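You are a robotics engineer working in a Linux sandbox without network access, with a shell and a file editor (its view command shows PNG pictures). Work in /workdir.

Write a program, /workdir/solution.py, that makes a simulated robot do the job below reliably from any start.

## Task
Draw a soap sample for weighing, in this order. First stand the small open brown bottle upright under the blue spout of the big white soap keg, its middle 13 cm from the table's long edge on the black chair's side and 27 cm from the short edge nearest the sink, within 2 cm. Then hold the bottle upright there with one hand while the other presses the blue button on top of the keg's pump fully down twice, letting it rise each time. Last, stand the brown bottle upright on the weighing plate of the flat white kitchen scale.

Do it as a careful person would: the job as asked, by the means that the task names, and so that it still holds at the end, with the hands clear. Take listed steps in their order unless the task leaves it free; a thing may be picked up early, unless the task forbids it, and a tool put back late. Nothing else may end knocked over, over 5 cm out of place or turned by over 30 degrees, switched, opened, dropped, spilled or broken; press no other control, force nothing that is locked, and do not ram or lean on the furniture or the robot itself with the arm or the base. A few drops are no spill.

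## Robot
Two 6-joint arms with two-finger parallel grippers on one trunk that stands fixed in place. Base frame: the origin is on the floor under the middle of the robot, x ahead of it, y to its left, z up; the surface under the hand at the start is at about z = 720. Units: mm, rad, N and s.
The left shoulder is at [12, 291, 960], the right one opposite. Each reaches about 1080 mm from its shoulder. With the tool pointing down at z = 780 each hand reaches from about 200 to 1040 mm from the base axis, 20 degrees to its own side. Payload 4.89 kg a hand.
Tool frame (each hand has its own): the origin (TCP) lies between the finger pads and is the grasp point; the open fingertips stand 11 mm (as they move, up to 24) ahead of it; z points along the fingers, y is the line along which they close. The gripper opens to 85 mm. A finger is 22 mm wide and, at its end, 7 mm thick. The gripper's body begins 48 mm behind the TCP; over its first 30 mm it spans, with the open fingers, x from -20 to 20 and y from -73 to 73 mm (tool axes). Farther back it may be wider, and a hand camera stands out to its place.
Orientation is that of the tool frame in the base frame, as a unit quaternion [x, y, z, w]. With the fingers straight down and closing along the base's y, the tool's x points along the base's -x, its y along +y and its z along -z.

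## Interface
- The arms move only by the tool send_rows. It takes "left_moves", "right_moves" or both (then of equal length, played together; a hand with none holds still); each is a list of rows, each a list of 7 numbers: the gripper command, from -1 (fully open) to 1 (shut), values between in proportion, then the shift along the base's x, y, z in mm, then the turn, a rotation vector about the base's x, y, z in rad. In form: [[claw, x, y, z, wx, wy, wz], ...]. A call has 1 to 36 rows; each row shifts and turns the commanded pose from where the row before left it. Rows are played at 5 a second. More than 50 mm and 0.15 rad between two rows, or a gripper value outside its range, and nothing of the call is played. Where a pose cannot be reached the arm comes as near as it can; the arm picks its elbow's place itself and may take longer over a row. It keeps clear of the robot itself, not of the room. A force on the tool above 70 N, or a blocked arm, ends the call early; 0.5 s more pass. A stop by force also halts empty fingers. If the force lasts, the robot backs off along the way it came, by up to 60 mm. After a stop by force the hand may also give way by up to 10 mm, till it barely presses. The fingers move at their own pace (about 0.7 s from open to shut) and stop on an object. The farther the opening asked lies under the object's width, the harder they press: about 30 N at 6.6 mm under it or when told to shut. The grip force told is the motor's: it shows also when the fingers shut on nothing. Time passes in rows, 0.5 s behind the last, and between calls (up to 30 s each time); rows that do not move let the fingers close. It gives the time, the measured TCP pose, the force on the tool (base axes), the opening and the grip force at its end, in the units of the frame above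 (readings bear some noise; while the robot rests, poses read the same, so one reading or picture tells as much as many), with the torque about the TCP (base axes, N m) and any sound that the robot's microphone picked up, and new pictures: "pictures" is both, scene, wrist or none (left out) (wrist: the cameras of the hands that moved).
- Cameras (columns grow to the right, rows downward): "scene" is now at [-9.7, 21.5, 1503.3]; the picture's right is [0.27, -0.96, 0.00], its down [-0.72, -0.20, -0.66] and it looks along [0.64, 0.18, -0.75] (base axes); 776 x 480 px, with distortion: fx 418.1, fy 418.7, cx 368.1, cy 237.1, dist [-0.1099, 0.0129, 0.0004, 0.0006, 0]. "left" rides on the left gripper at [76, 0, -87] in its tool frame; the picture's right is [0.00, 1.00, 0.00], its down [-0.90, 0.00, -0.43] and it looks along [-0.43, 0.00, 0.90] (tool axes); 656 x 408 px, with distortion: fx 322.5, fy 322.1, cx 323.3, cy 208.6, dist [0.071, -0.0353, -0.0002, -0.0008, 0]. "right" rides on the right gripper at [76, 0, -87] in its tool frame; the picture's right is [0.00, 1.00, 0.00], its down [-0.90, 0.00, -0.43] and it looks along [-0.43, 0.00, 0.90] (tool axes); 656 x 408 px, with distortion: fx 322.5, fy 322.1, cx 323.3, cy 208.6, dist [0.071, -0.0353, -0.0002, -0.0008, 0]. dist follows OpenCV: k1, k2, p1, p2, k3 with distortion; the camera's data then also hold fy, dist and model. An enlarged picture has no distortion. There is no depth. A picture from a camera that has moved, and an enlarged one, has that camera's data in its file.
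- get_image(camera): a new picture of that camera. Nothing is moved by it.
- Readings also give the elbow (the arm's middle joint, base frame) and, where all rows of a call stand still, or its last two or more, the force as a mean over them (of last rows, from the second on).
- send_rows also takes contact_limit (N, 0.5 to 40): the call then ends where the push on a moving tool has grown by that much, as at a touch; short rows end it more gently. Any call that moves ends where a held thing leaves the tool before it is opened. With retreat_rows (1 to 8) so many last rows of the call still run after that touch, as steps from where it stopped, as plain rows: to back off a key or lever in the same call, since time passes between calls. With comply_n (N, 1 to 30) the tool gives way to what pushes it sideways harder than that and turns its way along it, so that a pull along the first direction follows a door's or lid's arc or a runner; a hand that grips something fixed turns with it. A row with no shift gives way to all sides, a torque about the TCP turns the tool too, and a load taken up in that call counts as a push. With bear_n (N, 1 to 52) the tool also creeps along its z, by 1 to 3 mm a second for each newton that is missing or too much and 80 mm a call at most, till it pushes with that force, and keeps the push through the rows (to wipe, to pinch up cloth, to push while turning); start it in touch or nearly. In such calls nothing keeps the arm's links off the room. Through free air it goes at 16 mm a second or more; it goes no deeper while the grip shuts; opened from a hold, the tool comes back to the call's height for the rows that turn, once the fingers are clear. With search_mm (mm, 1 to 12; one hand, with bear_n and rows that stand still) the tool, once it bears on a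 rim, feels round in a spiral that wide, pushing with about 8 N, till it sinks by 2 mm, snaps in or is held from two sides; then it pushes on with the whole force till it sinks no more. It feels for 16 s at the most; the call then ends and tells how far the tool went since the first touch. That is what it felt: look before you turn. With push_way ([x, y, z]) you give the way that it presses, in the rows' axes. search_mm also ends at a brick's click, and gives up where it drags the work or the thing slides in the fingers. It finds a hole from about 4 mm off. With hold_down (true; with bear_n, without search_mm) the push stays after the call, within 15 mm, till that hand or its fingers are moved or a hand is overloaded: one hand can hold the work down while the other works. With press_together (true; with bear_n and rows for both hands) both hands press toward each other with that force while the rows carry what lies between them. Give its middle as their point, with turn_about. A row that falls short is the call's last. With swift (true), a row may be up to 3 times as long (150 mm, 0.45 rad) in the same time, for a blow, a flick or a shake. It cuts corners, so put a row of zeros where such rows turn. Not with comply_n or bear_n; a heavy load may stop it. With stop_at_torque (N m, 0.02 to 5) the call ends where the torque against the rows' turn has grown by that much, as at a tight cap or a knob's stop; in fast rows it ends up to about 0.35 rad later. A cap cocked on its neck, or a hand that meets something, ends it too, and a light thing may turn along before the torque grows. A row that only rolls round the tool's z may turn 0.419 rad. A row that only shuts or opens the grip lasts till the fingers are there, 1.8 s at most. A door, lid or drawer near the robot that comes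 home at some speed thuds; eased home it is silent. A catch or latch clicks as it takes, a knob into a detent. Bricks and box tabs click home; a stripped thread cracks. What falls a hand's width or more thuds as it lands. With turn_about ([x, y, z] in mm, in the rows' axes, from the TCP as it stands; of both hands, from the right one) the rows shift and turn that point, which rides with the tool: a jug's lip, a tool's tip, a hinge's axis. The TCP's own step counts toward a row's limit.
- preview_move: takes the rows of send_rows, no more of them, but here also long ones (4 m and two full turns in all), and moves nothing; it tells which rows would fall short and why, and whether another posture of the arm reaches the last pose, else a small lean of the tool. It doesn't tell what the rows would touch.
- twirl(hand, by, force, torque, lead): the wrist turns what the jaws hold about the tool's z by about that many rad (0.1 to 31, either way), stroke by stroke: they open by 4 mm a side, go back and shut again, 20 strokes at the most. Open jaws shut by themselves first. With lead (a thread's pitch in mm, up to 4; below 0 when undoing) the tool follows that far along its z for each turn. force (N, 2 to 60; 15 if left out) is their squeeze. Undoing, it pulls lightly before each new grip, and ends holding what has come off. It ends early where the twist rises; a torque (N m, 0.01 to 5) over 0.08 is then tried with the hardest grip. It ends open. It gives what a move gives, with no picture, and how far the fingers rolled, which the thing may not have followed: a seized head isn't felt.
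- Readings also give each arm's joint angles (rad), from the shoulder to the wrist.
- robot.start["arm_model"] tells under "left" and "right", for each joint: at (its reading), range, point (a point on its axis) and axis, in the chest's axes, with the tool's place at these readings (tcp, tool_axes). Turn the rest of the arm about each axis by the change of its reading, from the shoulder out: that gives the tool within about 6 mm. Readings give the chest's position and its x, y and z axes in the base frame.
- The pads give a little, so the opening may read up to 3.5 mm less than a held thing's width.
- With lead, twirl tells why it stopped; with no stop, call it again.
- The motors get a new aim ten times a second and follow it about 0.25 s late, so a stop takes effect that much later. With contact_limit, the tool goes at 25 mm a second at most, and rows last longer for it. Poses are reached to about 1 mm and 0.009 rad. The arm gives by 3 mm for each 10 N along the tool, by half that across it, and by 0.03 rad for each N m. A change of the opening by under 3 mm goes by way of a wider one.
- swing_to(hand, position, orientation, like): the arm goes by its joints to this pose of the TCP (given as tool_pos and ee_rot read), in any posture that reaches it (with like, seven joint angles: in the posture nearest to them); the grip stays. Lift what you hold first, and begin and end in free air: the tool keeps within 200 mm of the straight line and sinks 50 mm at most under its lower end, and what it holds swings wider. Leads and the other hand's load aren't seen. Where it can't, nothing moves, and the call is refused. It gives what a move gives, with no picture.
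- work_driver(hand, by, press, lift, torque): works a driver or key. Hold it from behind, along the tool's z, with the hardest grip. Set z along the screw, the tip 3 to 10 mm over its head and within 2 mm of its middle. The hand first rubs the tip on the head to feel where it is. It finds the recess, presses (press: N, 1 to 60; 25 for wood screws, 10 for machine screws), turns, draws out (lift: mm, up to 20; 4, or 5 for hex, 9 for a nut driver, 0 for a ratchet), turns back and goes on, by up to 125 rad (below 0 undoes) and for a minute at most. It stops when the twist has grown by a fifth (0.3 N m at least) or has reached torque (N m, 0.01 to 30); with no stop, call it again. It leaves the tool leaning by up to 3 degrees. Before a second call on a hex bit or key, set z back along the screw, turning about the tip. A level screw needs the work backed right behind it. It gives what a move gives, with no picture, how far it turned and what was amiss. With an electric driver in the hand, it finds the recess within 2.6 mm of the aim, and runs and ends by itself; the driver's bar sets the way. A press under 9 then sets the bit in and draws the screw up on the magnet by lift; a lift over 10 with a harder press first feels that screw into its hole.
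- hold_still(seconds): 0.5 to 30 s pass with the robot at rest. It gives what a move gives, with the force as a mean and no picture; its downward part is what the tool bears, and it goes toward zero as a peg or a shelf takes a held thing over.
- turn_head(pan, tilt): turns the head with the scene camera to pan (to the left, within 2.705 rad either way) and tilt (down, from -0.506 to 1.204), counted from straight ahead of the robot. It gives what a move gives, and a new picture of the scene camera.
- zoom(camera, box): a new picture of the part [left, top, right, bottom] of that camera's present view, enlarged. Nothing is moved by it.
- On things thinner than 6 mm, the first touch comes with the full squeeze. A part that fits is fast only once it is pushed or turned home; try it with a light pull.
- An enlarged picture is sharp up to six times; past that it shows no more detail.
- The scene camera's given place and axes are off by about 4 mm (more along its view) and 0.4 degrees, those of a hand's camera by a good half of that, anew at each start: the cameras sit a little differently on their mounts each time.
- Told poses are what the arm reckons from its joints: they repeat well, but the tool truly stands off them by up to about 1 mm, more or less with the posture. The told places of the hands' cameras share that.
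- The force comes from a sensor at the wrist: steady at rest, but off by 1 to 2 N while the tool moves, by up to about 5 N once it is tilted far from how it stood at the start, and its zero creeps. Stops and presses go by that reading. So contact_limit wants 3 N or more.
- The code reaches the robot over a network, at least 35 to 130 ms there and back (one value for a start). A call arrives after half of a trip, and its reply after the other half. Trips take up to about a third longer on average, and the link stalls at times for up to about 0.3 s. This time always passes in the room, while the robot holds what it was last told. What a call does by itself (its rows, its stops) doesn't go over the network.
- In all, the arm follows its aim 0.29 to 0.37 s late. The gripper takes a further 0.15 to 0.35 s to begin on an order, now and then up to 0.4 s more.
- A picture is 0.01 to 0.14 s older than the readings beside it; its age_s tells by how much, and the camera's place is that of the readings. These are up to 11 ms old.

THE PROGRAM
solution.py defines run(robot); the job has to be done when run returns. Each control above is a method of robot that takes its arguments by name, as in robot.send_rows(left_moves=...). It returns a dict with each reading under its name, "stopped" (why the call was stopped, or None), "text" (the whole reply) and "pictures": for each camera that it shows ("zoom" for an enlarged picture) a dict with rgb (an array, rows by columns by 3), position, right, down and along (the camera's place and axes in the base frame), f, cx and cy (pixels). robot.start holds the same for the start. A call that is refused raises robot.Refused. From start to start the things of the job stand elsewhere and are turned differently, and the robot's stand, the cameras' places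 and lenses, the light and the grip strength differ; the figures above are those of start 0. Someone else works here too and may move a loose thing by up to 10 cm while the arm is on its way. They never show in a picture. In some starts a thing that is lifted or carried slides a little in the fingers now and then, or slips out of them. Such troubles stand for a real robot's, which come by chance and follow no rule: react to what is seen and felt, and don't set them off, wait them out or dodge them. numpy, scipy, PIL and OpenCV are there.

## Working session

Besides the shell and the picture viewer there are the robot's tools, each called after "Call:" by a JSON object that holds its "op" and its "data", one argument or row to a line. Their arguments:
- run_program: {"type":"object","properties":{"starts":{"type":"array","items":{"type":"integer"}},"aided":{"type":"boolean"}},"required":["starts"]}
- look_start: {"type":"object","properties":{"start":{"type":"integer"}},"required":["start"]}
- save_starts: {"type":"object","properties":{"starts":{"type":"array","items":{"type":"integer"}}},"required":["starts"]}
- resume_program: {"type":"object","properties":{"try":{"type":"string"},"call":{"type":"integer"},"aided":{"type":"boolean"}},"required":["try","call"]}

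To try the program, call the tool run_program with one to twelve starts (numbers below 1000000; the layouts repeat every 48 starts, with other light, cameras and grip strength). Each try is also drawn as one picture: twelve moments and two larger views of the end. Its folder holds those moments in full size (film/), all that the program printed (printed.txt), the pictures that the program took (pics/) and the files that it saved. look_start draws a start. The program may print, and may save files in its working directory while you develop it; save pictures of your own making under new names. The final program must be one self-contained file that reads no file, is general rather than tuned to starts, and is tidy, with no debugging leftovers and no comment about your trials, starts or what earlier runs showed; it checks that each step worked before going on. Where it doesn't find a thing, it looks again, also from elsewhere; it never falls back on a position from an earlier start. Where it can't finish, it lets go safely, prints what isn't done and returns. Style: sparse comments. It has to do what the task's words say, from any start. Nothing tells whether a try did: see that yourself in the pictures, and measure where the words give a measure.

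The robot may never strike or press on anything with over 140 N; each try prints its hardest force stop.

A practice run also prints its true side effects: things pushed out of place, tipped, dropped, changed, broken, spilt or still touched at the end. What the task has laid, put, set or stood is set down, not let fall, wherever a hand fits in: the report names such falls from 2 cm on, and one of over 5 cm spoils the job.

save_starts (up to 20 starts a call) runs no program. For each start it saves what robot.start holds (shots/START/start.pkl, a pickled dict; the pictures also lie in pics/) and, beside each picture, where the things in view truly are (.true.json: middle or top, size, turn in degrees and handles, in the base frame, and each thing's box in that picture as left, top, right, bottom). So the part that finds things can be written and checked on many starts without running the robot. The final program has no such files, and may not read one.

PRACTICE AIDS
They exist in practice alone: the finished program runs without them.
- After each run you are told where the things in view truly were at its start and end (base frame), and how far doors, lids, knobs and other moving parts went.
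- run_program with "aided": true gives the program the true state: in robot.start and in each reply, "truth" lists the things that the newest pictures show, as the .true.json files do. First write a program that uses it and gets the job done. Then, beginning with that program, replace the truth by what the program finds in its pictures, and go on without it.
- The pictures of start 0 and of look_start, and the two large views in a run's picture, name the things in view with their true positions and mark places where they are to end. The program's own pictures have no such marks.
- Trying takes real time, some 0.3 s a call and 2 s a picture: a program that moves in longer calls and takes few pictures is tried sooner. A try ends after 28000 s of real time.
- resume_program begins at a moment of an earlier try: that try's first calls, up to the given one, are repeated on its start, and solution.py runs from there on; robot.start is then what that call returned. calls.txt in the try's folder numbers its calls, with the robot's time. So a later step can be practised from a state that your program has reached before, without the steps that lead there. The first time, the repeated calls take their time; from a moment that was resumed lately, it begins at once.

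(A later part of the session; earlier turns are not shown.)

```bash
cd /workdir && cmp solution.py dev/main.py && sed -n 1,460p solution.py
```

```text
"""Draw a soap sample: stand the bottle under the spout, pump twice, stand it on the scale."""
from collections import namedtuple
from itertools import product

import cv2
import numpy as np
from scipy import ndimage, sparse
from scipy.sparse.csgraph import dijkstra
from scipy.spatial.transform import Rotation

# Lengths are in mm; heights count from the table top.
TABLE_Z = 720.0
UP = np.array([0.0, 0.0, 1.0])
AREA = np.array([[150.0, -500.0], [1150.0, 750.0]])
SPOT_FROM_EDGES, SPOT_TOLERANCE = np.array([130.0, 270.0]), 20.0

BOTTLE_RADIUS, BOTTLE_HEIGHT = 20.0, 100.0
BOTTLE_BODY = [(18.0, 0.0), (20.0, 6.0), (20.0, 67.0), (13.0, 80.0), (9.0, 84.0)]
BOTTLE_NECK = [(9.0, 82.0), (9.0, BOTTLE_HEIGHT)]
KEG_RADIUS, KEG_SHOULDER = 90.0, 215.0
BUTTON_RADIUS, BUTTON_MIDDLE, BUTTON_TOP, PUMP_STROKE = 25.0, 326.0, 335.0, 40.0
SPOUT_RADIUS, SPOUT_REACH, SPOUT_ARM, SPOUT_TIP = 5.2, 150.0, 260.0, 135.0
SCALE_HALF, SCALE_HEIGHT, PLATE_OFFSET = np.array([110.0, 85.0]), 18.0, 18.0
KEY_OFFSET = np.array([86.0, 55.0])
CAPPED_RADIUS, CAPPED_HEIGHT, LOW_HEIGHT = 20.0, 108.0, 34.0

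GRIP_TILT, GRIP_HEIGHT, GRIP_DEPTH = np.radians(45.0), 45.0, 2.0
LOOK_BACK, LOOK_RISE, LAST_LOOK = 130.0, 80.0, 60.0
CARRY_LIFT, LEG_LENGTH = 17.0, 45.0
RIM_OUTER, RIM_MIDDLE, RIM_INNER = 38.0, 8.0, -28.0
SPOUT_APPROACH = np.radians(48.0)
PRESS_TILT, PRESS_POINT = np.radians(28.0), np.array([11.0, 0.0, 24.0])
OPEN, AJAR, SHUT = -1.0, -0.75, 1.0
# Spheres (x, y, z, radius) in tool axes that cover fingers, body, wrist and camera.
HAND_SPHERES = np.array(
    [(0, side * y, z, r) for side in (-1, 1)
     for y, z, r in ((40, 8, 13), (40, -10, 13), (46, -28, 18), (52, -50, 20), (52, -75, 20))]
    + [(0, 0, -z, 41) for z in (115, 155, 200, 242, 270)]
    + [(0, 0, -75, 30), (79, 0, -101, 20), (55, 0, -113, 12), (-38, 0, -106, 24)], float)

Keg = namedtuple("Keg", "button tip")


def unit(v):
    return v / np.linalg.norm(v, axis=-1, keepdims=True)


def level(angle):
    return np.stack([np.cos(angle), np.sin(angle), np.zeros_like(angle)], axis=-1)


def heading(v):
    return np.arctan2(v[..., 1], v[..., 0])


def at_height(point, height):
    return np.array([point[0], point[1], TABLE_Z + height])


def apart(a, b):
    return np.linalg.norm((a - b)[..., :2], axis=-1)


def span(half, step):
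    return np.arange(-round(half / step), round(half / step) + 1) * step


def sheet(origin, first, a, second, b):
    return origin + a[:, None, None] * first + b[None, :, None] * second


def table_grid(step, height=0.0):
    xs, ys = (np.arange(lo, hi + 1, step) for lo, hi in AREA.T)
    return sheet((TABLE_Z + height) * UP, level(0.0), xs, level(np.pi / 2), ys)


class Scale(namedtuple("Scale", "middle angle")):
    """The scale's top face; its angle points from the display to the plate."""

    @property
    def plate(self):
        return self.middle + PLATE_OFFSET * level(self.angle)

    @property
    def key(self):
        return self.middle - KEY_OFFSET @ level(self.angle + np.array([0.0, np.pi / 2]))

    def outside(self, points):
        """Level distance from the outline, negative within it."""
        axes = level(self.angle + np.array([0.0, np.pi / 2]))
        over = np.abs((points - self.middle) @ axes.T) - SCALE_HALF
        return np.linalg.norm(np.maximum(over, 0), axis=-1) + np.minimum(over.max(axis=-1), 0)


class View:
    """A white-balanced picture that can be sampled at points of the base frame."""

    def __init__(self, picture, open_fingers=False):
        self.position = np.asarray(picture["position"], float)
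        self.axes = np.array([picture[k] for k in ("right", "down", "along")], float)
        self.focal = np.array([picture["f"], picture.get("fy", picture["f"])])
        self.centre = np.array([picture["cx"], picture["cy"]])
        self.dist = np.asarray(picture.get("dist", np.zeros(5)), float)
        rgb = cv2.GaussianBlur(np.asarray(picture["rgb"], np.float32), (0, 0), 0.7)
        grey = rgb.mean(axis=2)
        low, high = np.percentile(grey, [70, 95])
        rgb /= np.maximum(np.median(rgb[(grey >= low) & (grey <= high)], axis=0), 1)
        if open_fingers:
            rows, cols = np.indices(grey.shape)
            x, y = (cols - self.centre[0]) / self.focal[0], (rows - self.centre[1]) / self.focal[1]
            rgb[(y > 0.11) & (np.abs(x) > 0.23) & (y > 0.62 * np.abs(x) - 0.22)] = np.nan
        self.rgb = rgb
        self.value = rgb.max(axis=2)
        self.blue = (rgb[..., 2] - rgb[..., 0]) / (self.value + 0.1)

    def project(self, points):
        local = (points - self.position) @ self.axes.T
        depth = np.maximum(local[..., 2], 1.0)
        x, y = local[..., 0] / depth, local[..., 1] / depth
        k1, k2, p1, p2, k3 = self.dist
        r2 = np.minimum(x * x + y * y, 2.5)
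        gain = 1 + r2 * (k1 + r2 * (k2 + r2 * k3)) + 2 * (p1 * y + p2 * x)
        return np.stack([x * gain + p2 * r2, y * gain + p1 * r2], axis=-1) * self.focal + self.centre

    def sample(self, image, points):
        """The image at these points, NaN where they are not seen."""
        pixels = self.project(points)
        return ndimage.map_coordinates(image, [pixels[..., 1], pixels[..., 0]], order=1, cval=np.nan)

    def sideways(self, points):
        return level(heading(points - self.position) + np.pi / 2)


def triangulate(sightings):
    """The point nearest to the lines of sight (view, point on the line)."""
    normal, moment = np.zeros((3, 3)), np.zeros(3)
    for view, point in sightings:
        sight = point - view.position
        across = (np.eye(3) - np.outer(unit(sight), unit(sight))) / (400.0 ** 2 + sight @ sight)
        normal += across
        moment += across @ view.position
    return np.linalg.solve(normal, moment)


def peak(scores):
    return np.unravel_index(np.argmax(scores), scores.shape)


def find_buttons(view):
    """Round blue patches of the button's size, as points at the button's height."""
    grid = table_grid(2.0, BUTTON_MIDDLE)
    blue = ndimage.binary_fill_holes(view.sample(view.blue, grid) > 0.3)
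    labels, count = ndimage.label(ndimage.binary_opening(blue, iterations=2))
    found = []
    for label in range(1, count + 1):
        patch = grid[labels == label]
        middle = patch.mean(axis=0)
        width = np.ptp(patch @ view.sideways(middle))
        if abs(width - 2 * BUTTON_RADIUS) < 10 and apart(patch, middle).max() < 2.2 * BUTTON_RADIUS:
            found.append(middle)
    return found


def find_keg(view):
    """A blue button with a blue spout that reaches out below it and bends down."""
    ways = level(np.radians(np.arange(0.0, 360.0, 1.5)))[:, None]
    out = np.r_[np.linspace(45, SPOUT_REACH - 25, 8), np.full(8, SPOUT_REACH)][:, None]
    height = np.r_[np.full(8, SPOUT_ARM), np.linspace(SPOUT_TIP + 10, SPOUT_ARM - 25, 8)][:, None]
    best, best_score = None, 0.7
    for button in find_buttons(view):
        pixel = np.linalg.norm(button - view.position) / view.focal[0]
        off_blue = pixel * ndimage.distance_transform_edt(~(view.blue > 0.3))
        tubes = at_height(button, 0) + out * ways + height * UP
        scores = np.nan_to_num(np.exp(-(view.sample(off_blue, tubes) / 8) ** 2)).mean(axis=1)
        way = unit(ways[scores > scores.max() - 0.02].mean(axis=(0, 1)))
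        gap = at_height(button, SPOUT_ARM - 50) + np.linspace(105, 130, 4)[:, None] * way
        score = scores.max() - np.mean(view.sample(view.blue, gap) > 0.3) / 2
        if score > best_score:
            best, best_score = Keg(button, at_height(button + SPOUT_REACH * way, SPOUT_TIP)), score
    return best


def find_tip(view, guess):
    """A point on the line of sight to the middle of the spout's opening."""
    step = 0.25
    across, rise = span(30, step), span(45, step)
    side = view.sideways(guess)
    blue = np.nan_to_num(view.sample(view.blue, sheet(guess, UP, rise, side, across)))
    if blue.max() < 0.3:
        return None
    labels, count = ndimage.label(blue > 0.55 * np.median(blue[blue >= 0.3]))
    slope = (view.position[2] - guess[2]) / apart(view.position, guess)
    rim = SPOUT_RADIUS * abs(slope)
    for label in range(1, count + 1):
        tube = labels == label
        end = np.flatnonzero(tube.any(axis=1))[0]
        rows = end + np.arange(round((rim + 3) / step), round((rim + 15) / step))
        if end == 0 or rows[-1] >= len(rise):
            continue
        if np.all(np.abs(tube[rows].sum(axis=1) * step - 2 * SPOUT_RADIUS) < 4):
            return guess + (rise[end] + rim) * UP + across[np.nonzero(tube[rows])[1]].mean() * side
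    return None


def bottle_outline(view, foot, heights):
    """Points on the upright bottle's silhouette, with their outward normals."""
    ring = level(np.linspace(0, 2 * np.pi, 48, endpoint=False))
    hulls = []
    for profile in (BOTTLE_BODY, BOTTLE_NECK):
        solid = np.concatenate([foot + radius * ring + height * UP for radius, height in profile])
        pixels = view.project(solid).astype(np.float32)
        order = cv2.convexHull(pixels, returnPoints=False).ravel()
        hulls.append((solid[np.r_[order, order[0]]], pixels[order]))
    points, normals = [], []
    for (loop, _), (_, other) in zip(hulls, hulls[::-1]):
        way = np.r_[0, np.cumsum(np.linalg.norm(np.diff(loop, axis=0), axis=1))]
        rim = np.stack([np.interp(np.arange(0, way[-1], 2.5), way, c) for c in loop.T], axis=1)
        normal = unit(np.cross(np.gradient(rim, axis=0), rim - view.position))
        normal *= np.sign(np.sum(normal * (rim - rim.mean(axis=0))))
        keep = np.array([cv2.pointPolygonTest(other, tuple(p), False) < 0 for p in view.project(rim)])
        keep &= (rim[:, 2] - foot[2] > heights[0] - 0.1) & (rim[:, 2] - foot[2] < heights[1] + 0.1)
        points.append(rim[keep])
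        normals.append(normal[keep])
    return np.concatenate(points), np.concatenate(normals)


def fit_bottle(view, foot, ways, heights=(0.0, BOTTLE_HEIGHT)):
    """Shift the bottle by up to each way to fit the picture; give its foot and the share of outline seen."""
    pixel = np.linalg.norm(foot - view.position) / view.focal[0]
    for half, count, gap in ((1.0, 13, 3.0), (0.25, 9, 1.5), (0.08, 9, 0.7), (0.02, 5, 0.7)):
        points, normals = bottle_outline(view, foot, heights)
        shifts = np.array(list(product(np.linspace(-half, half, count), repeat=len(ways)))) @ ways
        edge, offset = shifts[:, None] + points, max(gap, pixel) * normals
        inner, outer = (np.minimum(view.sample(view.value, edge + s * offset), 0.8) for s in (-1, 1))
        foot = foot + shifts[np.argmax(np.nansum(outer - inner, axis=1))]
    points, normals = bottle_outline(view, foot, heights)
    inner, outer = (view.sample(view.value, points + s * max(2.0, 1.5 * pixel) * normals) for s in (-1, 1))
    return foot, np.mean((inner < 0.5) & (outer > 1.3 * inner + 0.03))


def find_bottle(view, height=0.0, near=None, within=140.0):
    """The foot of the brown bottle standing at this height, or None, and how well it fits."""
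    grid = table_grid(4.0, height)
    side = view.sideways(grid)
    dark = np.clip((0.6 - view.value) / 0.25, 0, 1)
    inside = [(0, 15), (0, 45), (0, 75), (0, 93), (-13, 25), (13, 25), (-13, 58), (13, 58)]
    beside = [(-28, 25), (28, 25), (-28, 58), (28, 58), (-22, 96), (22, 96)]
    scores = np.zeros(grid.shape[:2])
    for probes, sign in ((inside, 1), (beside, -1)):
        for out, up in probes:
            scores += sign / len(probes) * np.nan_to_num(view.sample(dark, grid + out * side + up * UP))
    if near is not None:
        scores[apart(grid, near) > within] = 0
    best, best_fit = None, 0.65
    for _ in range(4):
        if scores.max() < 0.45:
            break
        guess = grid[peak(scores)]
        scores[apart(grid, guess) < 45] = 0
        # A camera that looks along the table needs some play in height for its mounting error.
        flatness = apart(guess, view.position) / np.linalg.norm(guess + GRIP_HEIGHT * UP - view.position)
        foot, fit = fit_bottle(view, guess, np.diag([18.0, 18.0, 6.0 * flatness ** 4]))
        body = sheet(foot, UP, np.linspace(15, 65, 11), view.sideways(foot), span(12, 3))
        red, green, blue = (np.median(np.nan_to_num(view.sample(view.rgb[..., c], body))) for c in range(3))
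        if fit > best_fit and 1.1 * max(green, blue) < red < 0.5:
            best, best_fit = at_height(foot, height), fit
    return best, best_fit


def find_scale(view):
    """Match a light slab with a shaded rim, a display and a dark key."""
    step = 2.5
    grid = table_grid(step, SCALE_HEIGHT)
    plan = view.sample(view.rgb[..., 0], grid)
    seen = ~np.isnan(plan)
    plan = np.log(np.clip(np.nan_to_num(plan, nan=1.0), 0.2, None))
    detail = np.clip(plan - ndimage.gaussian_filter(plan, 14 / step), -0.08, 0.08) * seen
    window = sheet(0.0, level(0.0), span(150, step), level(np.pi / 2), span(150, step))

    def match(angle):
        along, left = window @ level(angle), window @ level(angle + np.pi / 2)
        model = Scale(np.zeros(3), angle)
        outside, key = model.outside(window), apart(window, model.key)
        display = np.maximum(np.abs(along + KEY_OFFSET[0]) - 13, np.abs(left) - 31)
        kernel = np.zeros(outside.shape, np.float32)
        for light, shade, weight in (((outside > -9) & (outside < -2), (outside > 1) & (outside < 8), 0.5),
                                     ((key > 13) & (key < 19), key < 8, 0.25),
                                     ((display > 2) & (display < 8), display < -1, 0.25)):
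            kernel += weight * (light / light.sum() - shade / shade.sum())
        scores = cv2.filter2D(detail.astype(np.float32), -1, kernel, borderType=cv2.BORDER_CONSTANT)
        return scores.max() / 0.16, angle, peak(scores)

    _, angle, _ = max(match(a) for a in np.radians(np.arange(-180.0, 180.0, 6.0)))
    score, angle, cell = max(match(a) for a in angle + np.radians(span(4, 1.0)))
    return Scale(grid[cell], angle) if score > 0.45 else None


def edge_distances(views, point):
    """How far the point lies from the table's far edge and from its right edge."""
    depths, angles = np.arange(50.0, 400.0, 2.0), np.radians(span(20, 1.0))
    steps = np.zeros((len(angles), 2, len(depths)))
    for i, angle in enumerate(angles):
        far, right = level(angle), level(angle - np.pi / 2)
        for j, (out, along) in enumerate(((far, -right), (right, -far))):
            lines = sheet(at_height(point, 0), out, depths, along, np.arange(0.0, 450.0, 6.0))
            for view in views:
                inner, outer = (view.sample(view.value, lines + s * out) for s in (-3, 3))
                steps[i, j] += np.nansum(np.clip(inner - outer, -0.3, 0.3), axis=1)
    return depths[steps[np.argmax(steps.max(axis=2).sum(axis=1))].argmax(axis=1)]


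def label_pattern(view):
    shade = np.log(view.rgb.mean(axis=2) + 0.1)
    return np.clip(cv2.GaussianBlur(shade, (0, 0), 2.5) - cv2.GaussianBlur(shade, (0, 0), 7), -0.1, 0.1)


def label_shift(gripped, now, foot):
    """How far the held bottle has moved between two pictures of the hand; foot is its place in the first."""
    front = foot + BOTTLE_RADIUS * level(heading(gripped.position - foot))
    corners = sheet(front, UP, np.array([8.0, 58.0]), gripped.sideways(foot), np.array([-14.0, 14.0]))
    pixels = gripped.project(corners).reshape(-1, 2)
    left, top = np.maximum(pixels.min(axis=0), 0).astype(int)
    right, bottom = np.minimum(pixels.max(axis=0), np.subtract(gripped.value.shape[::-1], 12)).astype(int)
    scores = cv2.matchTemplate(label_pattern(now)[:, left - 12:right + 12],
                               label_pattern(gripped)[top:bottom, left:right], cv2.TM_CCOEFF_NORMED)
    shift = abs(peak(scores)[0] - top) * apart(front, gripped.position) / gripped.focal[1]
    return shift, scores.max()


def find_clutter(views, step):
    """A height map of the red-capped bottles and of the low green, yellow and orange things."""
    grid = table_grid(step)
    nearest = np.full((2, *grid.shape[:2]), np.inf)
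    found = np.zeros(nearest.shape, bool)
    for view in views:
        red, green, blue = np.moveaxis(view.rgb, 2, 0)
        caps = (red > 0.4) & (red > 2 * green) & (red > 1.8 * blue)
        low = (green > 0.3) & ((green > 1.25 * blue) | (green > 1.3 * red) & (green > blue))
        caps, low = (np.where(np.isnan(red), np.nan, mask) for mask in (caps, low))
        seen = np.array([view.sample(caps, grid + (CAPPED_HEIGHT - 10) * UP),
                         np.minimum(*(view.sample(low, grid + h * UP) for h in (15.0, LOW_HEIGHT - 5)))])
        distance = np.where(np.isnan(seen), np.inf, apart(grid, view.position))
        found = np.where(distance < nearest, seen > 0.5, found)
        nearest = np.minimum(distance, nearest)
    caps, low = (ndimage.binary_opening(ndimage.binary_closing(mask)) for mask in found)
    heights = LOW_HEIGHT * low
    labels, count = ndimage.label(caps)
    for label in range(1, count + 1):
        heights[apart(grid, grid[labels == label].mean(axis=0)) < CAPPED_RADIUS] = CAPPED_HEIGHT
    return heights


def attitude(azimuth, tilt):
    """The tool leaning from straight down toward this azimuth, its camera underneath."""
    return Rotation.from_euler("ZY", [azimuth, np.pi - tilt])


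def grip_pose(foot, azimuth, back=0.0, rise=0.0):
    turn = attitude(azimuth, GRIP_TILT)
    return foot + (GRIP_HEIGHT + rise) * UP - turn.apply([0, 0, GRIP_DEPTH + back]), turn


class Arm:
    """Where an arm's hand, wrist and forearm end lie for a pose of its tool."""

    def __init__(self, model, chest):
        points, axes = np.array(model["point"]) + chest, np.array(model["axis"])
        tcp, along = np.array(model["tcp"]) + chest, np.array(model["tool_axes"][2])
        self.shoulder = points[0]
        self.tool_length = (tcp - points[5]) @ along
        wrist = tcp - self.tool_length * along
        self.link = np.linalg.norm(wrist - points[5])
        self.offset = (wrist - self.shoulder) @ axes[1]

    def spheres(self, tcp, turn):
        for *centre, radius in HAND_SPHERES:
            yield tcp + turn.apply(centre), radius
        along = turn.apply(UP)
        wrist = tcp - self.tool_length * along
        sine = np.clip(self.offset / apart(wrist, self.shoulder), -1, 1)
        normal = level(heading(wrist - self.shoulder) - np.arcsin(sine) + np.pi / 2)
        link = self.link * unit(np.cross(normal, along))
        for share in (0.6, 1.0, 1.28):
            yield wrist + share * link, 42.0
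        for share in (0.5, 1.0):
            yield wrist + link - share * self.offset * normal, 46.0


class Room:
    """The free space over the table, and ways through it for the hand with the bottle."""

    STEP = 6.0
    AZIMUTHS = np.radians(np.arange(-135.0, 46.0, 7.5))

    def __init__(self, views, keg, scale, arm):
        self.scale, self.arm = scale, arm
        grid = table_grid(self.STEP)
        heights = find_clutter(views, self.STEP)
        from_keg = apart(grid, keg.button)
        top = np.interp(from_keg, [30, 31, KEG_RADIUS], [BUTTON_TOP, SPOUT_ARM, KEG_SHOULDER])
        heights = np.where(from_keg < KEG_RADIUS, top, heights)
        heights[apart(grid, scale.key) < 14] = SCALE_HEIGHT + 4
        self.floor_room = self.STEP * ndimage.distance_transform_edt(heights == 0)[..., None]
        heights = np.maximum(heights, SCALE_HEIGHT * (scale.outside(grid) < 0))
        solid = np.arange(0.0, 400.0, self.STEP) <= heights[..., None]
        solid[heights == 0] = False
        bend = at_height(keg.tip, SPOUT_ARM)
        spout = np.r_[np.linspace(keg.tip, bend, 40), np.linspace(bend, at_height(keg.button, SPOUT_ARM), 40)]
        for way in level(np.arange(4) * np.pi / 2):
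            solid[tuple(np.rint(self.cells(spout + SPOUT_RADIUS * way)).astype(int))] = True
        self.air_room = self.STEP * ndimage.distance_transform_edt(~solid)

    def cells(self, points):
        return np.moveaxis(np.atleast_2d(points) - at_height(AREA[0], 0), -1, 0) / self.STEP

    def room(self, distances, points):
        return ndimage.map_coordinates(distances, self.cells(points), order=1, mode="nearest")

    def hand_room(self, tcp, turn):
        return np.min([self.room(self.air_room, centre) - radius
                       for centre, radius in self.arm.spheres(tcp, turn)], axis=0)

    def strain(self, foot, azimuth):
        return np.abs(azimuth - heading(foot - self.arm.shoulder) + np.radians(15.0))

    def grip_azimuth(self, foot):
        def merit(azimuth):
            room = min(self.hand_room(*grip_pose(foot, azimuth, back))[0]
                       for back in np.linspace(0, LOOK_BACK, 6))
            return min(room, 10.0) + 0.5 * min(room, 28.0) - 10.0 * self.strain(foot, azimuth)

        return max(self.AZIMUTHS, key=merit)

    def carry_height(self, points):
        return TABLE_Z + CARRY_LIFT + SCALE_HEIGHT * (self.scale.outside(points) < RIM_OUTER)

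    def cheapest_path(self, start, goal):
        """Rows of (x, y, azimuth) from start to goal that keep bottle and hand clear."""
        step, azimuths = 12.0, self.AZIMUTHS[::2]
        xs, ys = (np.arange(min(a, b) - 180, max(a, b) + 180, step) for a, b in zip(start[:2], goal[:2]))
        feet = sheet(0.0, level(0.0), xs, level(np.pi / 2), ys)
        feet[..., 2] = self.carry_height(feet)
        outside = self.scale.outside(feet)
        base = 1 + 3 * ((outside > RIM_INNER) & (outside < RIM_OUTER + step))
        base = base + np.maximum(BOTTLE_RADIUS + 35 - self.room(self.floor_room, feet), 0) ** 2 / 25
        cost = np.stack([base + np.maximum(25 - self.hand_room(*grip_pose(feet, a)), 0) ** 2 / 15
                         + self.strain(feet, a) for a in azimuths], axis=-1)
        nodes = np.stack(np.meshgrid(xs, ys, azimuths, indexing="ij"), axis=-1).reshape(-1, 3)
        index = np.arange(cost.size).reshape(cost.shape)
        padded = np.pad(index, 1, constant_values=-1)
        others = np.lib.stride_tricks.sliding_window_view(padded, (3, 3, 3)).reshape(-1, 27)[:, 14:]
        first, second = np.nonzero(others >= 0)[0], others[others >= 0]
        metric, cost = np.array([1.0, 1.0, 80.0]), cost.ravel()
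        weights = np.linalg.norm((nodes[first] - nodes[second]) * metric, axis=1) * (cost[first] + cost[second])
        graph = sparse.csr_matrix((weights, (first, second)), shape=(cost.size, cost.size))
        begin, end = (np.argmin(np.linalg.norm((nodes - p) * metric, axis=1)) for p in (start, goal))
        toward = dijkstra(graph, directed=False, indices=end, return_predecessors=True)[1]
        path = [begin]
        while path[-1] != end:
            path.append(toward[path[-1]])
```

```bash
cd /workdir && sed -n 461,900p solution.py
```

```text
        path = np.vstack([start, ndimage.uniform_filter1d(nodes[path], 3, axis=0)[1:-1], goal])
        way = np.r_[0, np.cumsum(np.linalg.norm(np.diff(path, axis=0) * metric, axis=1))]
        return np.stack([np.interp(np.linspace(0, way[-1], int(way[-1]) + 2), way, c) for c in path.T], axis=1)

    def route(self, foot, azimuth, goal, goal_azimuth):
        """Short legs (foot, azimuth), low over the table and stepping up at the scale's rim."""
        path = self.cheapest_path(np.r_[foot[:2], azimuth], np.r_[goal[:2], goal_azimuth])
        zones = np.digitize(self.scale.outside(path), [RIM_INNER, RIM_MIDDLE, RIM_OUTER])
        marks = np.unique(np.r_[0, np.flatnonzero(np.diff(zones)), len(path) - 1])
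        legs, height = [], foot[2]
        for first, last in zip(marks, marks[1:]):
            stops = np.linspace(first, last, int(np.ceil((last - first) / LEG_LENGTH)) + 1).astype(int)
            wanted = self.carry_height(path[last])
            for x, y, turn in path[stops[1:] if wanted == height else stops]:
                legs.append((np.array([x, y, wanted]), turn))
            height = wanted
        return legs


class Unfinished(Exception):
    """A step of the job cannot be completed."""


class Body:
    """The robot's moves and pictures, with its newest readings."""

    def __init__(self, robot):
        self.robot = robot
        self.state = dict(robot.start)
        self.claw = {"left": OPEN, "right": OPEN}
        self.head = None

    def position(self, hand):
        return np.array(self.state[hand + "_tool_pos"])

    def turn(self, hand):
        return Rotation.from_quat(self.state[hand + "_ee_rot"])

    def opening(self, hand):
        return self.state[hand + "_gripper_width"]

    def play(self, changes, speed, settle=0, **options):
        """Shift and turn each hand evenly by its six numbers; true if nothing stopped it."""
        count = int(np.ceil(max(max(1, 5 * np.linalg.norm(c[:3]) / speed, np.linalg.norm(c[3:]) / 0.11)
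                                for c in changes.values())))
        rows = {hand + "_moves": [[self.claw[hand], *(change / count).tolist()]] * count
                + [[self.claw[hand]] + [0.0] * 6] * settle for hand, change in changes.items()}
        for first in range(0, count + settle, 36):
            self.state.update(self.robot.send_rows(**{k: r[first:first + 36] for k, r in rows.items()}, **options))
            if self.state["stopped"]:
                return False
        return True

    def lack(self, hand, position, turn):
        return np.r_[position - self.position(hand), (turn * self.turn(hand).inv()).as_rotvec()]

    def move(self, speed=200.0, **poses):
        changes = {hand: self.lack(hand, *pose) for hand, pose in poses.items()}
        for settle in (1, 5):
            if not self.play(changes, speed, settle):
                break
            lacks = [self.lack(hand, *pose) for hand, pose in poses.items()]
            if all(np.linalg.norm(lack[:3]) < 8 and np.linalg.norm(lack[3:]) < 0.06 for lack in lacks):
                return
            changes = dict.fromkeys(poses, np.zeros(6))
        raise Unfinished(self.state["stopped"] or "a pose is out of reach")

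    def shift(self, hand, offset, speed, **options):
        return self.play({hand: np.r_[offset, np.zeros(3)]}, speed, **options)

    def set_claw(self, hand, claw):
        self.claw[hand] = claw
        self.shift(hand, np.zeros(3), 1.0, settle=1)

    def hand_view(self, hand, mask=True):
        picture = self.robot.get_image(camera=hand)["pictures"][hand]
        return View(picture, open_fingers=mask and self.claw[hand] != SHUT)

    def head_view(self, pan, tilt):
        reply = self.robot.turn_head(pan=pan, tilt=tilt)
        self.state.update(reply)
        self.head = View(reply["pictures"]["scene"])
        return self.head

    def head_close_up(self, point, half_height):
        size = np.array(self.head.value.shape[::-1])
        half = half_height * self.head.focal[0] / np.linalg.norm(point - self.head.position) * size / size[1]
        middle = np.clip(self.head.project(point), half, size - 1 - half)
        box = [int(v) for v in (*(middle - half), *(middle + half))]
        return View(self.robot.zoom(camera="scene", box=box)["pictures"]["zoom"])


class Job:
    """The left hand carries and holds the bottle, the right one works the pump."""

    def __init__(self, robot):
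        self.body = Body(robot)
        chest = np.array(robot.start["chest position"])
        self.arms = {hand: Arm(robot.start["arm_model"][hand], chest) for hand in ("left", "right")}
        self.keg = self.scale = self.room = None
        self.foot = self.azimuth = self.gripped = None

    # Looking

    def look_around(self):
        down = attitude(0.0, 0.0)
        for spread, pan, tilt in ((380, 0.0, 0.85), (470, -0.25, 0.75), (470, 0.25, 0.8), (520, 0.0, 0.7)):
            self.body.move(left=(at_height([430, spread], 530), down), right=(at_height([430, -spread], 530), down))
            view = self.body.head_view(pan, tilt)
            self.keg, self.scale = find_keg(view), find_scale(view) or self.scale
            if self.keg and self.scale:
                return
        raise Unfinished(f"the {'scale' if self.keg else 'keg'} was not found")

    def overhead_poses(self):
        down = attitude(0.0, 0.0)
        return {"left": (at_height(self.scale.plate + [-90, -50, 0], 420), down),
                "right": (at_height(self.keg.button + [-170, 20, 0], 480), down)}

    def overhead_views(self):
        poses = self.overhead_poses()
        for offset in ([0, 0, 0], [-150, 0, 60], [80, 0, 60], [-200, -100, 80], [-200, 120, 80]):
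            self.body.move(**{hand: (position + offset, turn) for hand, (position, turn) in poses.items()})
            yield [self.body.hand_view("left"), self.body.hand_view("right")]

    def survey(self):
        """Look down with both hands till scale and bottle are seen, and map the clutter."""
        views, scale, foot = [], None, None
        for pair in self.overhead_views():
            views += pair
            scale = scale or find_scale(pair[0]) or find_scale(pair[1])
            if scale:
                self.scale = scale
                foot = self.spot_bottle(pair)
            if foot is not None:
                break
        else:
            raise Unfinished("no upright brown bottle was found" if scale else "the scale is no longer seen")
        self.foot = foot
        self.room = Room(views + [self.body.head], self.keg, self.scale, self.arms["left"])
        if len(views) > 2:
            self.body.move(**self.overhead_poses())
        return views

    def spot_bottle(self, views, near=None):
        finds = []
        for view in views:
            foot, fit = find_bottle(view, 0.0, near)
            if foot is None or self.scale.outside(foot) < BOTTLE_RADIUS + 25:
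                raised, raised_fit = find_bottle(view, SCALE_HEIGHT, near)
                if raised is not None and self.scale.outside(raised) < -5:
                    foot, fit = raised, raised_fit
            if foot is not None:
                finds.append((fit, foot))
        return max(finds, key=lambda find: find[0])[1] if finds else None

    def scale_in_place(self):
        scale = find_scale(self.body.hand_view("right"))
        if scale and 25 < apart(scale.plate, self.scale.plate) < 150:
            self.scale = scale
        return self.scale is self.room.scale

    def right_views(self, position, turn):
        for offset in ([0, 0, 0], [-30, -30, 0], [-20, 40, 15], [-50, 0, 0]):
            self.body.move(right=(position + offset, turn))
            yield self.body.hand_view("right", mask=False)

    def refine_keg(self):
        poses = self.overhead_poses()
        self.body.move(**poses)
        for view in self.right_views(*poses["right"]):
            keg = find_keg(view)
            if keg and apart(keg.tip, self.keg.tip) < 70:
                self.keg = keg
                return
        raise Unfinished("the keg is not seen from close by")

    def risen_button(self, azimuth):
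        lookout = at_height(self.keg.button, BUTTON_TOP + 110) - 85 * level(azimuth)
        for view in self.right_views(lookout, attitude(azimuth, PRESS_TILT)):
            for button in find_buttons(view):
                if apart(button, self.keg.button) < 15:
                    return button
        raise Unfinished("the pump's button is not seen standing up")

    def measure_under_spout(self):
        """The level offset of the bottle's mouth from the spout, or None where they are not seen together."""
        self.body.move(right=self.overhead_poses()["right"])
        views = [self.body.hand_view("left"), self.body.hand_view("right", mask=False), self.spout_close_up()]
        pairs = [(view, self.sight_mouth(view), find_tip(view, self.keg.tip)) for view in views]
        pairs = [pair for pair in pairs if pair[1] is not None and pair[2] is not None]
        if len(pairs) < 2:
            return None
        mouth = triangulate([(view, mouth) for view, mouth, _ in pairs])
        self.keg = self.keg._replace(tip=triangulate([(view, tip) for view, _, tip in pairs]))
        return (mouth - self.keg.tip) * [1, 1, 0]

    def spout_close_up(self):
        return self.body.head_close_up(at_height(self.keg.tip, 80), 100)

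    def sight_mouth(self, view):
        ways = 24.0 * np.array([view.sideways(self.foot), UP])
        foot, fit = fit_bottle(view, self.foot, ways, heights=(62.0, BOTTLE_HEIGHT))
        return foot + BOTTLE_HEIGHT * UP if fit > 0.5 else None

    # Handling the bottle

    def reach(self, back=0.0, rise=0.0, speed=150.0):
        """Bring the left hand this far from its grip; false if it touches something on the way in."""
        pose = grip_pose(self.foot, self.azimuth, back, rise)
        if back < LOOK_BACK:
            return self.body.play({"left": self.body.lack("left", *pose)}, 25.0, settle=1, contact_limit=8.0)
        self.body.move(speed, left=pose)
        return True

    def close_in(self, back, rise=0.0):
        """Come this near and look; gives the bottle's foot if it still stands in its place."""
        if not self.reach(back, rise):
            return None
        foot = self.spot_bottle([self.body.hand_view("left")], self.foot)
        return foot if foot is not None and apart(foot, self.foot) < 15 else None

    def pick_up(self):
        for _ in range(8):
            self.azimuth = self.room.grip_azimuth(self.foot)
            self.body.claw["left"] = AJAR
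            for back, rise in ((LOOK_BACK, LOOK_RISE), (LOOK_BACK, 0.0), (LAST_LOOK, 0.0)):
                seen = self.close_in(back, rise)
                if seen is None:
                    break
                self.foot = np.r_[(self.foot + seen)[:2] / 2, seen[2]]
            if seen is not None and self.grip():
                return
            self.withdraw()
            self.survey()
        raise Unfinished("the bottle could not be gripped")

    def grip(self):
        if not self.reach():
            return False
        self.body.set_claw("left", SHUT)
        if abs(self.body.opening("left") - 2 * BOTTLE_RADIUS) > 5:
            self.let_go()
            return False
        self.gripped = self.body.hand_view("left"), self.foot
        return True

    def grip_holds(self):
        view, foot = self.gripped
        shift, likeness = label_shift(view, self.body.hand_view("left"), foot)
        return self.body.opening("left") > 2 * BOTTLE_RADIUS - 5 and shift < 3.5 and likeness > 0.6

    def held_foot(self):
        return self.body.position("left") - grip_pose(np.zeros(3), self.azimuth)[0]

    def carry(self, legs):
        """Carry the bottle along the legs; false if it slid in the fingers or the scale was moved."""
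        if all(self.carry_leg(*leg) for leg in legs):
            return True
        # The bottle is never put down astride the scale's rim.
        here = self.held_foot()
        beside = [foot for foot, _ in legs if self.scale.outside(foot) > RIM_OUTER - 5]
        if beside and RIM_INNER + 10 < self.scale.outside(here) < RIM_OUTER - 8:
            nearest = min(beside, key=lambda foot: apart(foot, here))
            self.body.shift("left", (nearest - here) * [1, 1, 0], 30.0)
        return False

    def carry_leg(self, foot, azimuth):
        if self.scale.outside(foot) < 120 and not self.scale_in_place():
            return False
        self.azimuth = azimuth
        change = self.body.lack("left", *grip_pose(foot, azimuth))
        return self.body.play({"left": change}, 60.0, settle=1) and self.grip_holds()

    def set_down(self):
        """Lower the bottle till it is felt to stand."""
        ground = TABLE_Z + SCALE_HEIGHT * (self.scale.outside(self.held_foot()) < 0)
        last_touch = np.inf
        for _ in range(6):
            if self.body.opening("left") < 10:
                break
            drop = max(self.held_foot()[2] - ground, 0) + 8
            touched = not self.body.shift("left", -drop * UP, 8.0, contact_limit=3.5)
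            height = self.held_foot()[2]
            if touched and (height < ground + 3 or last_touch - height < 1) or height < TABLE_Z - 8:
                break
            last_touch = height if touched else np.inf
        self.foot = np.r_[self.held_foot()[:2], ground]

    def let_go(self):
        for _ in range(3):
            self.body.set_claw("left", AJAR)
            if self.body.opening("left") > 2 * BOTTLE_RADIUS + 20:
                self.gripped = None
                self.reach(LOOK_BACK, speed=100.0)
                return
        raise Unfinished("the fingers do not open")

    def withdraw(self):
        if self.body.position("left")[2] < grip_pose(self.foot, self.azimuth, LOOK_BACK)[0][2] - 10:
            self.reach(LOOK_BACK)
        self.reach(LOOK_BACK, LOOK_RISE)

    def bring(self, goal):
        """Stand the bottle where goal() says; after a slide it is put down and gripped anew."""
        for _ in range(25):
            self.pick_up()
            arrived = self.carry(self.room.route(self.foot, self.azimuth, *goal()))
            self.set_down()
            self.let_go()
            if arrived:
                return
            self.withdraw()
            if self.scale is not self.room.scale:
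                self.survey()
        raise Unfinished("the bottle keeps sliding in the fingers")

    def under_spout(self):
        return at_height(self.keg.tip, 0), heading(self.keg.button - self.keg.tip) + SPOUT_APPROACH

    def on_plate(self):
        return self.scale.plate, self.room.grip_azimuth(self.scale.plate)

    # The steps

    def stand_under_spout(self):
        self.look_around()
        self.refine_keg()
        edges = edge_distances(self.survey(), self.keg.tip)
        if np.abs(edges - SPOT_FROM_EDGES).max() > SPOT_TOLERANCE:
            print(f"The spout seems off the asked spot: {edges[0]:.0f} and {edges[1]:.0f} mm from the edges.")
        self.bring(self.under_spout)
        self.hold_under_spout()

    def hold_under_spout(self):
        for attempt in range(5):
            if attempt:
                self.withdraw()
                self.refine_keg()
                self.survey()
                self.bring(self.under_spout)
            if self.centre_and_hold():
                return
        raise Unfinished("the bottle's mouth could not be centred under the spout")

    def centre_and_hold(self):
        for tolerance in (1.5, 2.0, 2.0, 2.5, 3.0):
            offset = self.measure_under_spout()
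            if offset is None or np.linalg.norm(offset) > 30:
                return False
            mouth = self.sight_mouth(self.spout_close_up())
            if self.close_in(LAST_LOOK) is None or not self.grip():
                return False
            if np.linalg.norm(offset) < tolerance:
                held = self.sight_mouth(self.spout_close_up())
                if mouth is None or held is not None and np.linalg.norm(held - mouth) < tolerance + 0.5:
                    return True
            else:
                lifted = self.held_foot() + 5 * UP
                self.carry([(lifted, self.azimuth), (lifted - offset, self.azimuth)])
                self.set_down()
            self.let_go()
        return False

    def pump_twice(self):
        azimuth = heading(self.keg.button - self.arms["right"].shoulder)
        turn = attitude(azimuth, PRESS_TILT)
        strokes = 0
        for _ in range(4):
            if not self.grip_holds():
                self.let_go()
                self.hold_under_spout()
            top = at_height(self.risen_button(azimuth), BUTTON_TOP)
            strokes += self.stroke(top - turn.apply(PRESS_POINT), turn)
            if strokes == 2:
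                self.risen_button(azimuth)
                return
        raise Unfinished("the button does not go fully down")

    def stroke(self, top, turn):
        """Press the button to its stop and let it rise; true if it went the whole way."""
        body = self.body
        body.claw["right"] = SHUT
        body.move(75.0, right=(top + 15 * UP, turn))
        # The arm gives under load, so it is sent deeper than the stroke.
        sent = body.position("right")[2] - top[2] + PUMP_STROKE + 8
        blocked, at_stop = not body.shift("right", -sent * UP, 20.0, settle=2, contact_limit=40.0), False
        depth = top[2] - body.position("right")[2]
        while not (blocked or at_stop) and depth < PUMP_STROKE + 6:
            blocked = not body.shift("right", -4 * UP, 20.0, settle=2)
            sent, before, depth = sent + 4, depth, top[2] - body.position("right")[2]
            at_stop = depth - before < 0.6
        body.shift("right", ((depth + 15 if blocked else sent) + 5) * UP, 40.0, settle=3)
        body.claw["right"] = OPEN
        return (at_stop or blocked) and abs(depth - PUMP_STROKE) < 6

    def stand_on_scale(self):
        self.let_go()
        for attempt in range(4):
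            if attempt:
                self.bring(self.on_plate)
            self.withdraw()
            self.survey()
            if self.foot[2] > TABLE_Z and apart(self.foot, self.scale.plate) < 35:
                return
        raise Unfinished("the bottle is not seen standing on the plate")

    def give_up(self):
        body = self.body
        if self.gripped:
            self.set_down()
            self.let_go()
        for hand, way, height in (("left", body.turn("left").apply(-UP), 140), ("left", UP, 420), ("right", UP, 420)):
            body.shift(hand, max(TABLE_Z + height - body.position(hand)[2], 0) * way / way[2], 80.0)


def run(robot):
    job = Job(robot)
    steps = [("stand the bottle under the spout", job.stand_under_spout),
             ("press the pump twice", job.pump_twice),
             ("stand the bottle on the scale", job.stand_on_scale)]
    try:
        while steps:
            steps[0][1]()
            steps.pop(0)
        print("The sample is drawn and stands on the scale.")
    except (Unfinished, robot.Refused) as trouble:
        print(f"Not done: {'; '.join(name for name, _ in steps)} ({trouble}).")
        try:
            job.give_up()
        except (Unfinished, robot.Refused) as trouble:
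            print(f"The hands could not be cleared ({trouble}).")
```

```bash
cd /workdir && ls; ls shots runs | head -150; ls shots/22 shots/22/pics; cat dev/load.py; cat dev/trace.py; cat dev/brief.sh; cat dev/probe.py | head -60
```

```text
dev
pics
runs
shots
solution.py
start0
runs:
002_start0
003_start0
004_start0
005_start0
006_start0
006_start1
006_start12
006_start13
006_start15
006_start16
006_start19
006_start4
006_start5
006_start7
006_start8
006_start9
007_start1
008_start0
008_start10
008_start14
008_start16
008_start2
008_start3
009_start11
009_start12
009_start13
009_start15
009_start17
009_start18
009_start4
009_start5
009_start6
009_start7
009_start8
009_start9
010_start147
010_start19
010_start202
010_start254
010_start303
010_start353
010_start54
010_start96
011_start59
011_start63
011_start66
012_start107
012_start111
012_start114
013_start20
013_start21
013_start22
013_start23
013_start24
013_start25
013_start26
013_start27
013_start28
015_start22
016_start29
016_start30
016_start31
016_start32
016_start33
016_start34
016_start35
016_start36
016_start37
017_start16

shots:
0
1
10
11
118
12
13
14
15
16
17
18
19
2
22
3
4
5
6
7
70
8
9
shots/22:
pics
start.pkl

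shots/22/pics:
000_left.json
000_left.png
000_left.true.json
000_right.json
000_right.png
000_right.true.json
000_scene.json
000_scene.png
000_scene.true.json
import json, sys, numpy as np
from PIL import Image
sys.path.insert(0,'/workdir/dev')
import main as M
np.set_printoptions(precision=1, suppress=True, linewidth=200)
def pic(path):
    d=json.load(open(path[:-4]+'.json')); d['rgb']=np.array(Image.open(path).convert('RGB')); return d
def view(path,mask=False): return M.View(pic(path),mask)
import cv2
def overlay(path,v,foot,heights=(0,100),k=3,half=(70,120)):
    im=np.array(Image.open(path).convert('RGB')); im=cv2.resize(im,None,fx=k,fy=k,interpolation=cv2.INTER_CUBIC)
    pts,_=M.bottle_outline(v,foot,heights); px=(v.project(pts)+0.5)*k-0.5
    for p in px: cv2.circle(im,(int(round(p[0])),int(round(p[1]))),2,(0,255,0),-1)
    c=px.mean(axis=0).astype(int); im=np.pad(im,((half[1]*k,)*2,(half[0]*k,)*2,(0,0)))
    return im[c[1]:c[1]+2*half[1]*k,c[0]:c[0]+2*half[0]*k]


# ---- tracing (development only)
def _trace():
    import functools
    log = open("trace.txt", "w", buffering=1)
    np.set_printoptions(precision=1, suppress=True, linewidth=250)
    depth = [0]; B = {}
    def short(x):
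        if isinstance(x, View): return "V" + str(x.position.round().astype(int))
        if isinstance(x, (float, np.floating)): return f"{x:.2f}"
        if isinstance(x, (list, tuple)): return "(" + ",".join(short(i) for i in x) + ")"
        if isinstance(x, (np.ndarray, bool, np.bool_, str, int)) or x is None: return str(x)
        return "."
    def wrap(owner, name):
        f = owner[name] if isinstance(owner, dict) else getattr(owner, name)
        @functools.wraps(f)
        def g(*a, **k):
            if a and isinstance(a[0], Job): B["b"] = a[0].body
            depth[0] += 1
            try: r = f(*a, **k)
            finally: depth[0] -= 1
            st = B["b"].state if B else {}
            extra = ""
            if name == "play": extra = f" L{st['left_tool_pos']} w{st['left_gripper_width']} R{st['right_tool_pos']} F{st['right_ft_force'][2]} {(st['stopped'] or '')[:90]}"
            if name in ("survey", "refine_keg", "set_down"): extra = f" keg{short(a[0].keg)} scale{short(a[0].scale)} foot{short(a[0].foot)}"
            log.write(f"{st.get('t')} {' ' * depth[0]}{name} -> {short(r)}{extra}\n")
            return r
        owner.__setitem__(name, g) if isinstance(owner, dict) else setattr(owner, name, g)
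    for n in ("find_keg", "find_tip", "find_bottle", "find_scale", "label_shift", "edge_distances"): wrap(globals(), n)
    for n, f in list(vars(Job).items()):
        if callable(f) and n not in ("__init__", "held_foot", "reach", "overhead_poses", "spout_close_up", "overhead_views", "right_views", "under_spout", "on_plate"): wrap(Job, n)
    for n in ("grip_azimuth", "route"): wrap(Room, n)
    wrap(Body, "play")
_run = run
def run(robot):
    _trace()
    _run(robot)
#!/bin/bash
for d in "$@"; do echo -n "== ${d#runs/}: offsets "; grep measure_under $d/trace.txt | sed -E 's/.*-> //; s/ +/ /g; s/ -?0\. ?\]/]/' | tr '\n' ' '
echo -n " edges $(grep edge_dist $d/trace.txt | sed -E 's/.*-> //') strokes $(grep 'stroke ->' $d/trace.txt | sed -E 's/.*-> (.).*/\1/' | tr -d '\n')"
echo " like $(grep label_shift $d/trace.txt | sed -E 's/.*\((.*),(.*)\)/\2:\1/' | sort -n | head -2 | tr '\n' ' ')"
grep -E "close_in -> None|grip -> False|grip_holds -> False|centre_and_hold -> False|scale_in_place -> False|find_keg -> None|find_tip -> None|sight_mouth -> None" $d/trace.txt | sed -E 's/ +/ /g' | cut -c1-100 | tr '\n' ';' | sed 's/^/     /; s/$/\n/'; done


def run(robot):
    job = Job(robot); b = job.body
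    F = np.array([870., -10, 720])
    turn = attitude(np.radians(-10), np.radians(60))
    b.claw["left"] = SHUT
    tip = F + 150 * UP - turn.apply([0, 0, 24])
    b.move(right=(at_height([430, -380], 530), attitude(0, 0)))
    b.move(left=(tip + [-120, 0, 100], turn))
    b.move(left=(tip + [-25, 0, 0], turn))
    for k in range(5):
        ok = b.shift("left", np.array([8., 0, 0]), 10.0, settle=2, contact_limit=20.0)
        print(b.position("left"), b.state["left_ft_force"])
        if not ok or np.linalg.norm(b.state["left_ft_force"]) > 22: break
    b.shift("left", np.array([-100., 0, 0]), 80.0)
    b.move(left=(at_height([430, 380], 530), attitude(0, 0)))
```

Call:
{"op": "look_start", "data": {
  "start": 29
}}

```text
t: 0.0
left_tool_pos: [328.0, 342.0, 1327.6]
left_ee_rot: [0.0, 1.0, 0.0, 0.0]
left_ft_force: [0.0, 0.0, 0.0]
left_wrist_torque: [0.0, 0.0, 0.0]
left_gripper_width: 85.1
left_grip_force: 0.0
left_joint angles: [-0.216, -0.429, 0.0, 1.395, 0.965, 1.571, -0.216]
left_elbow: [-111.3, 374.9, 1346.2]
right_tool_pos: [380.9, 75.6, 1215.2]
right_ee_rot: [0.0, 1.0, 0.0, 0.0]
right_ft_force: [0.0, 0.0, 0.0]
right_wrist_torque: [0.0, 0.0, 0.0]
right_gripper_width: 85.1
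right_grip_force: 0.1
right_joint angles: [0.768, 0.216, 0.0, 1.143, 1.361, 1.571, 0.768]
right_elbow: [121.0, -351.1, 1375.1]
chest position: [-0.1, 0.1, 960.0]
chest axes: [[1.0, 0.0002, 0.0], [-0.0002, 1.0, 0.0], [0.0, 0.0, 1.0]]
head pan, tilt: [0.592, 0.649]
pictures: runs/018_start29/pics/000_scene.png, runs/018_start29/pics/000_right.png, runs/018_start29/pics/000_left.png
```

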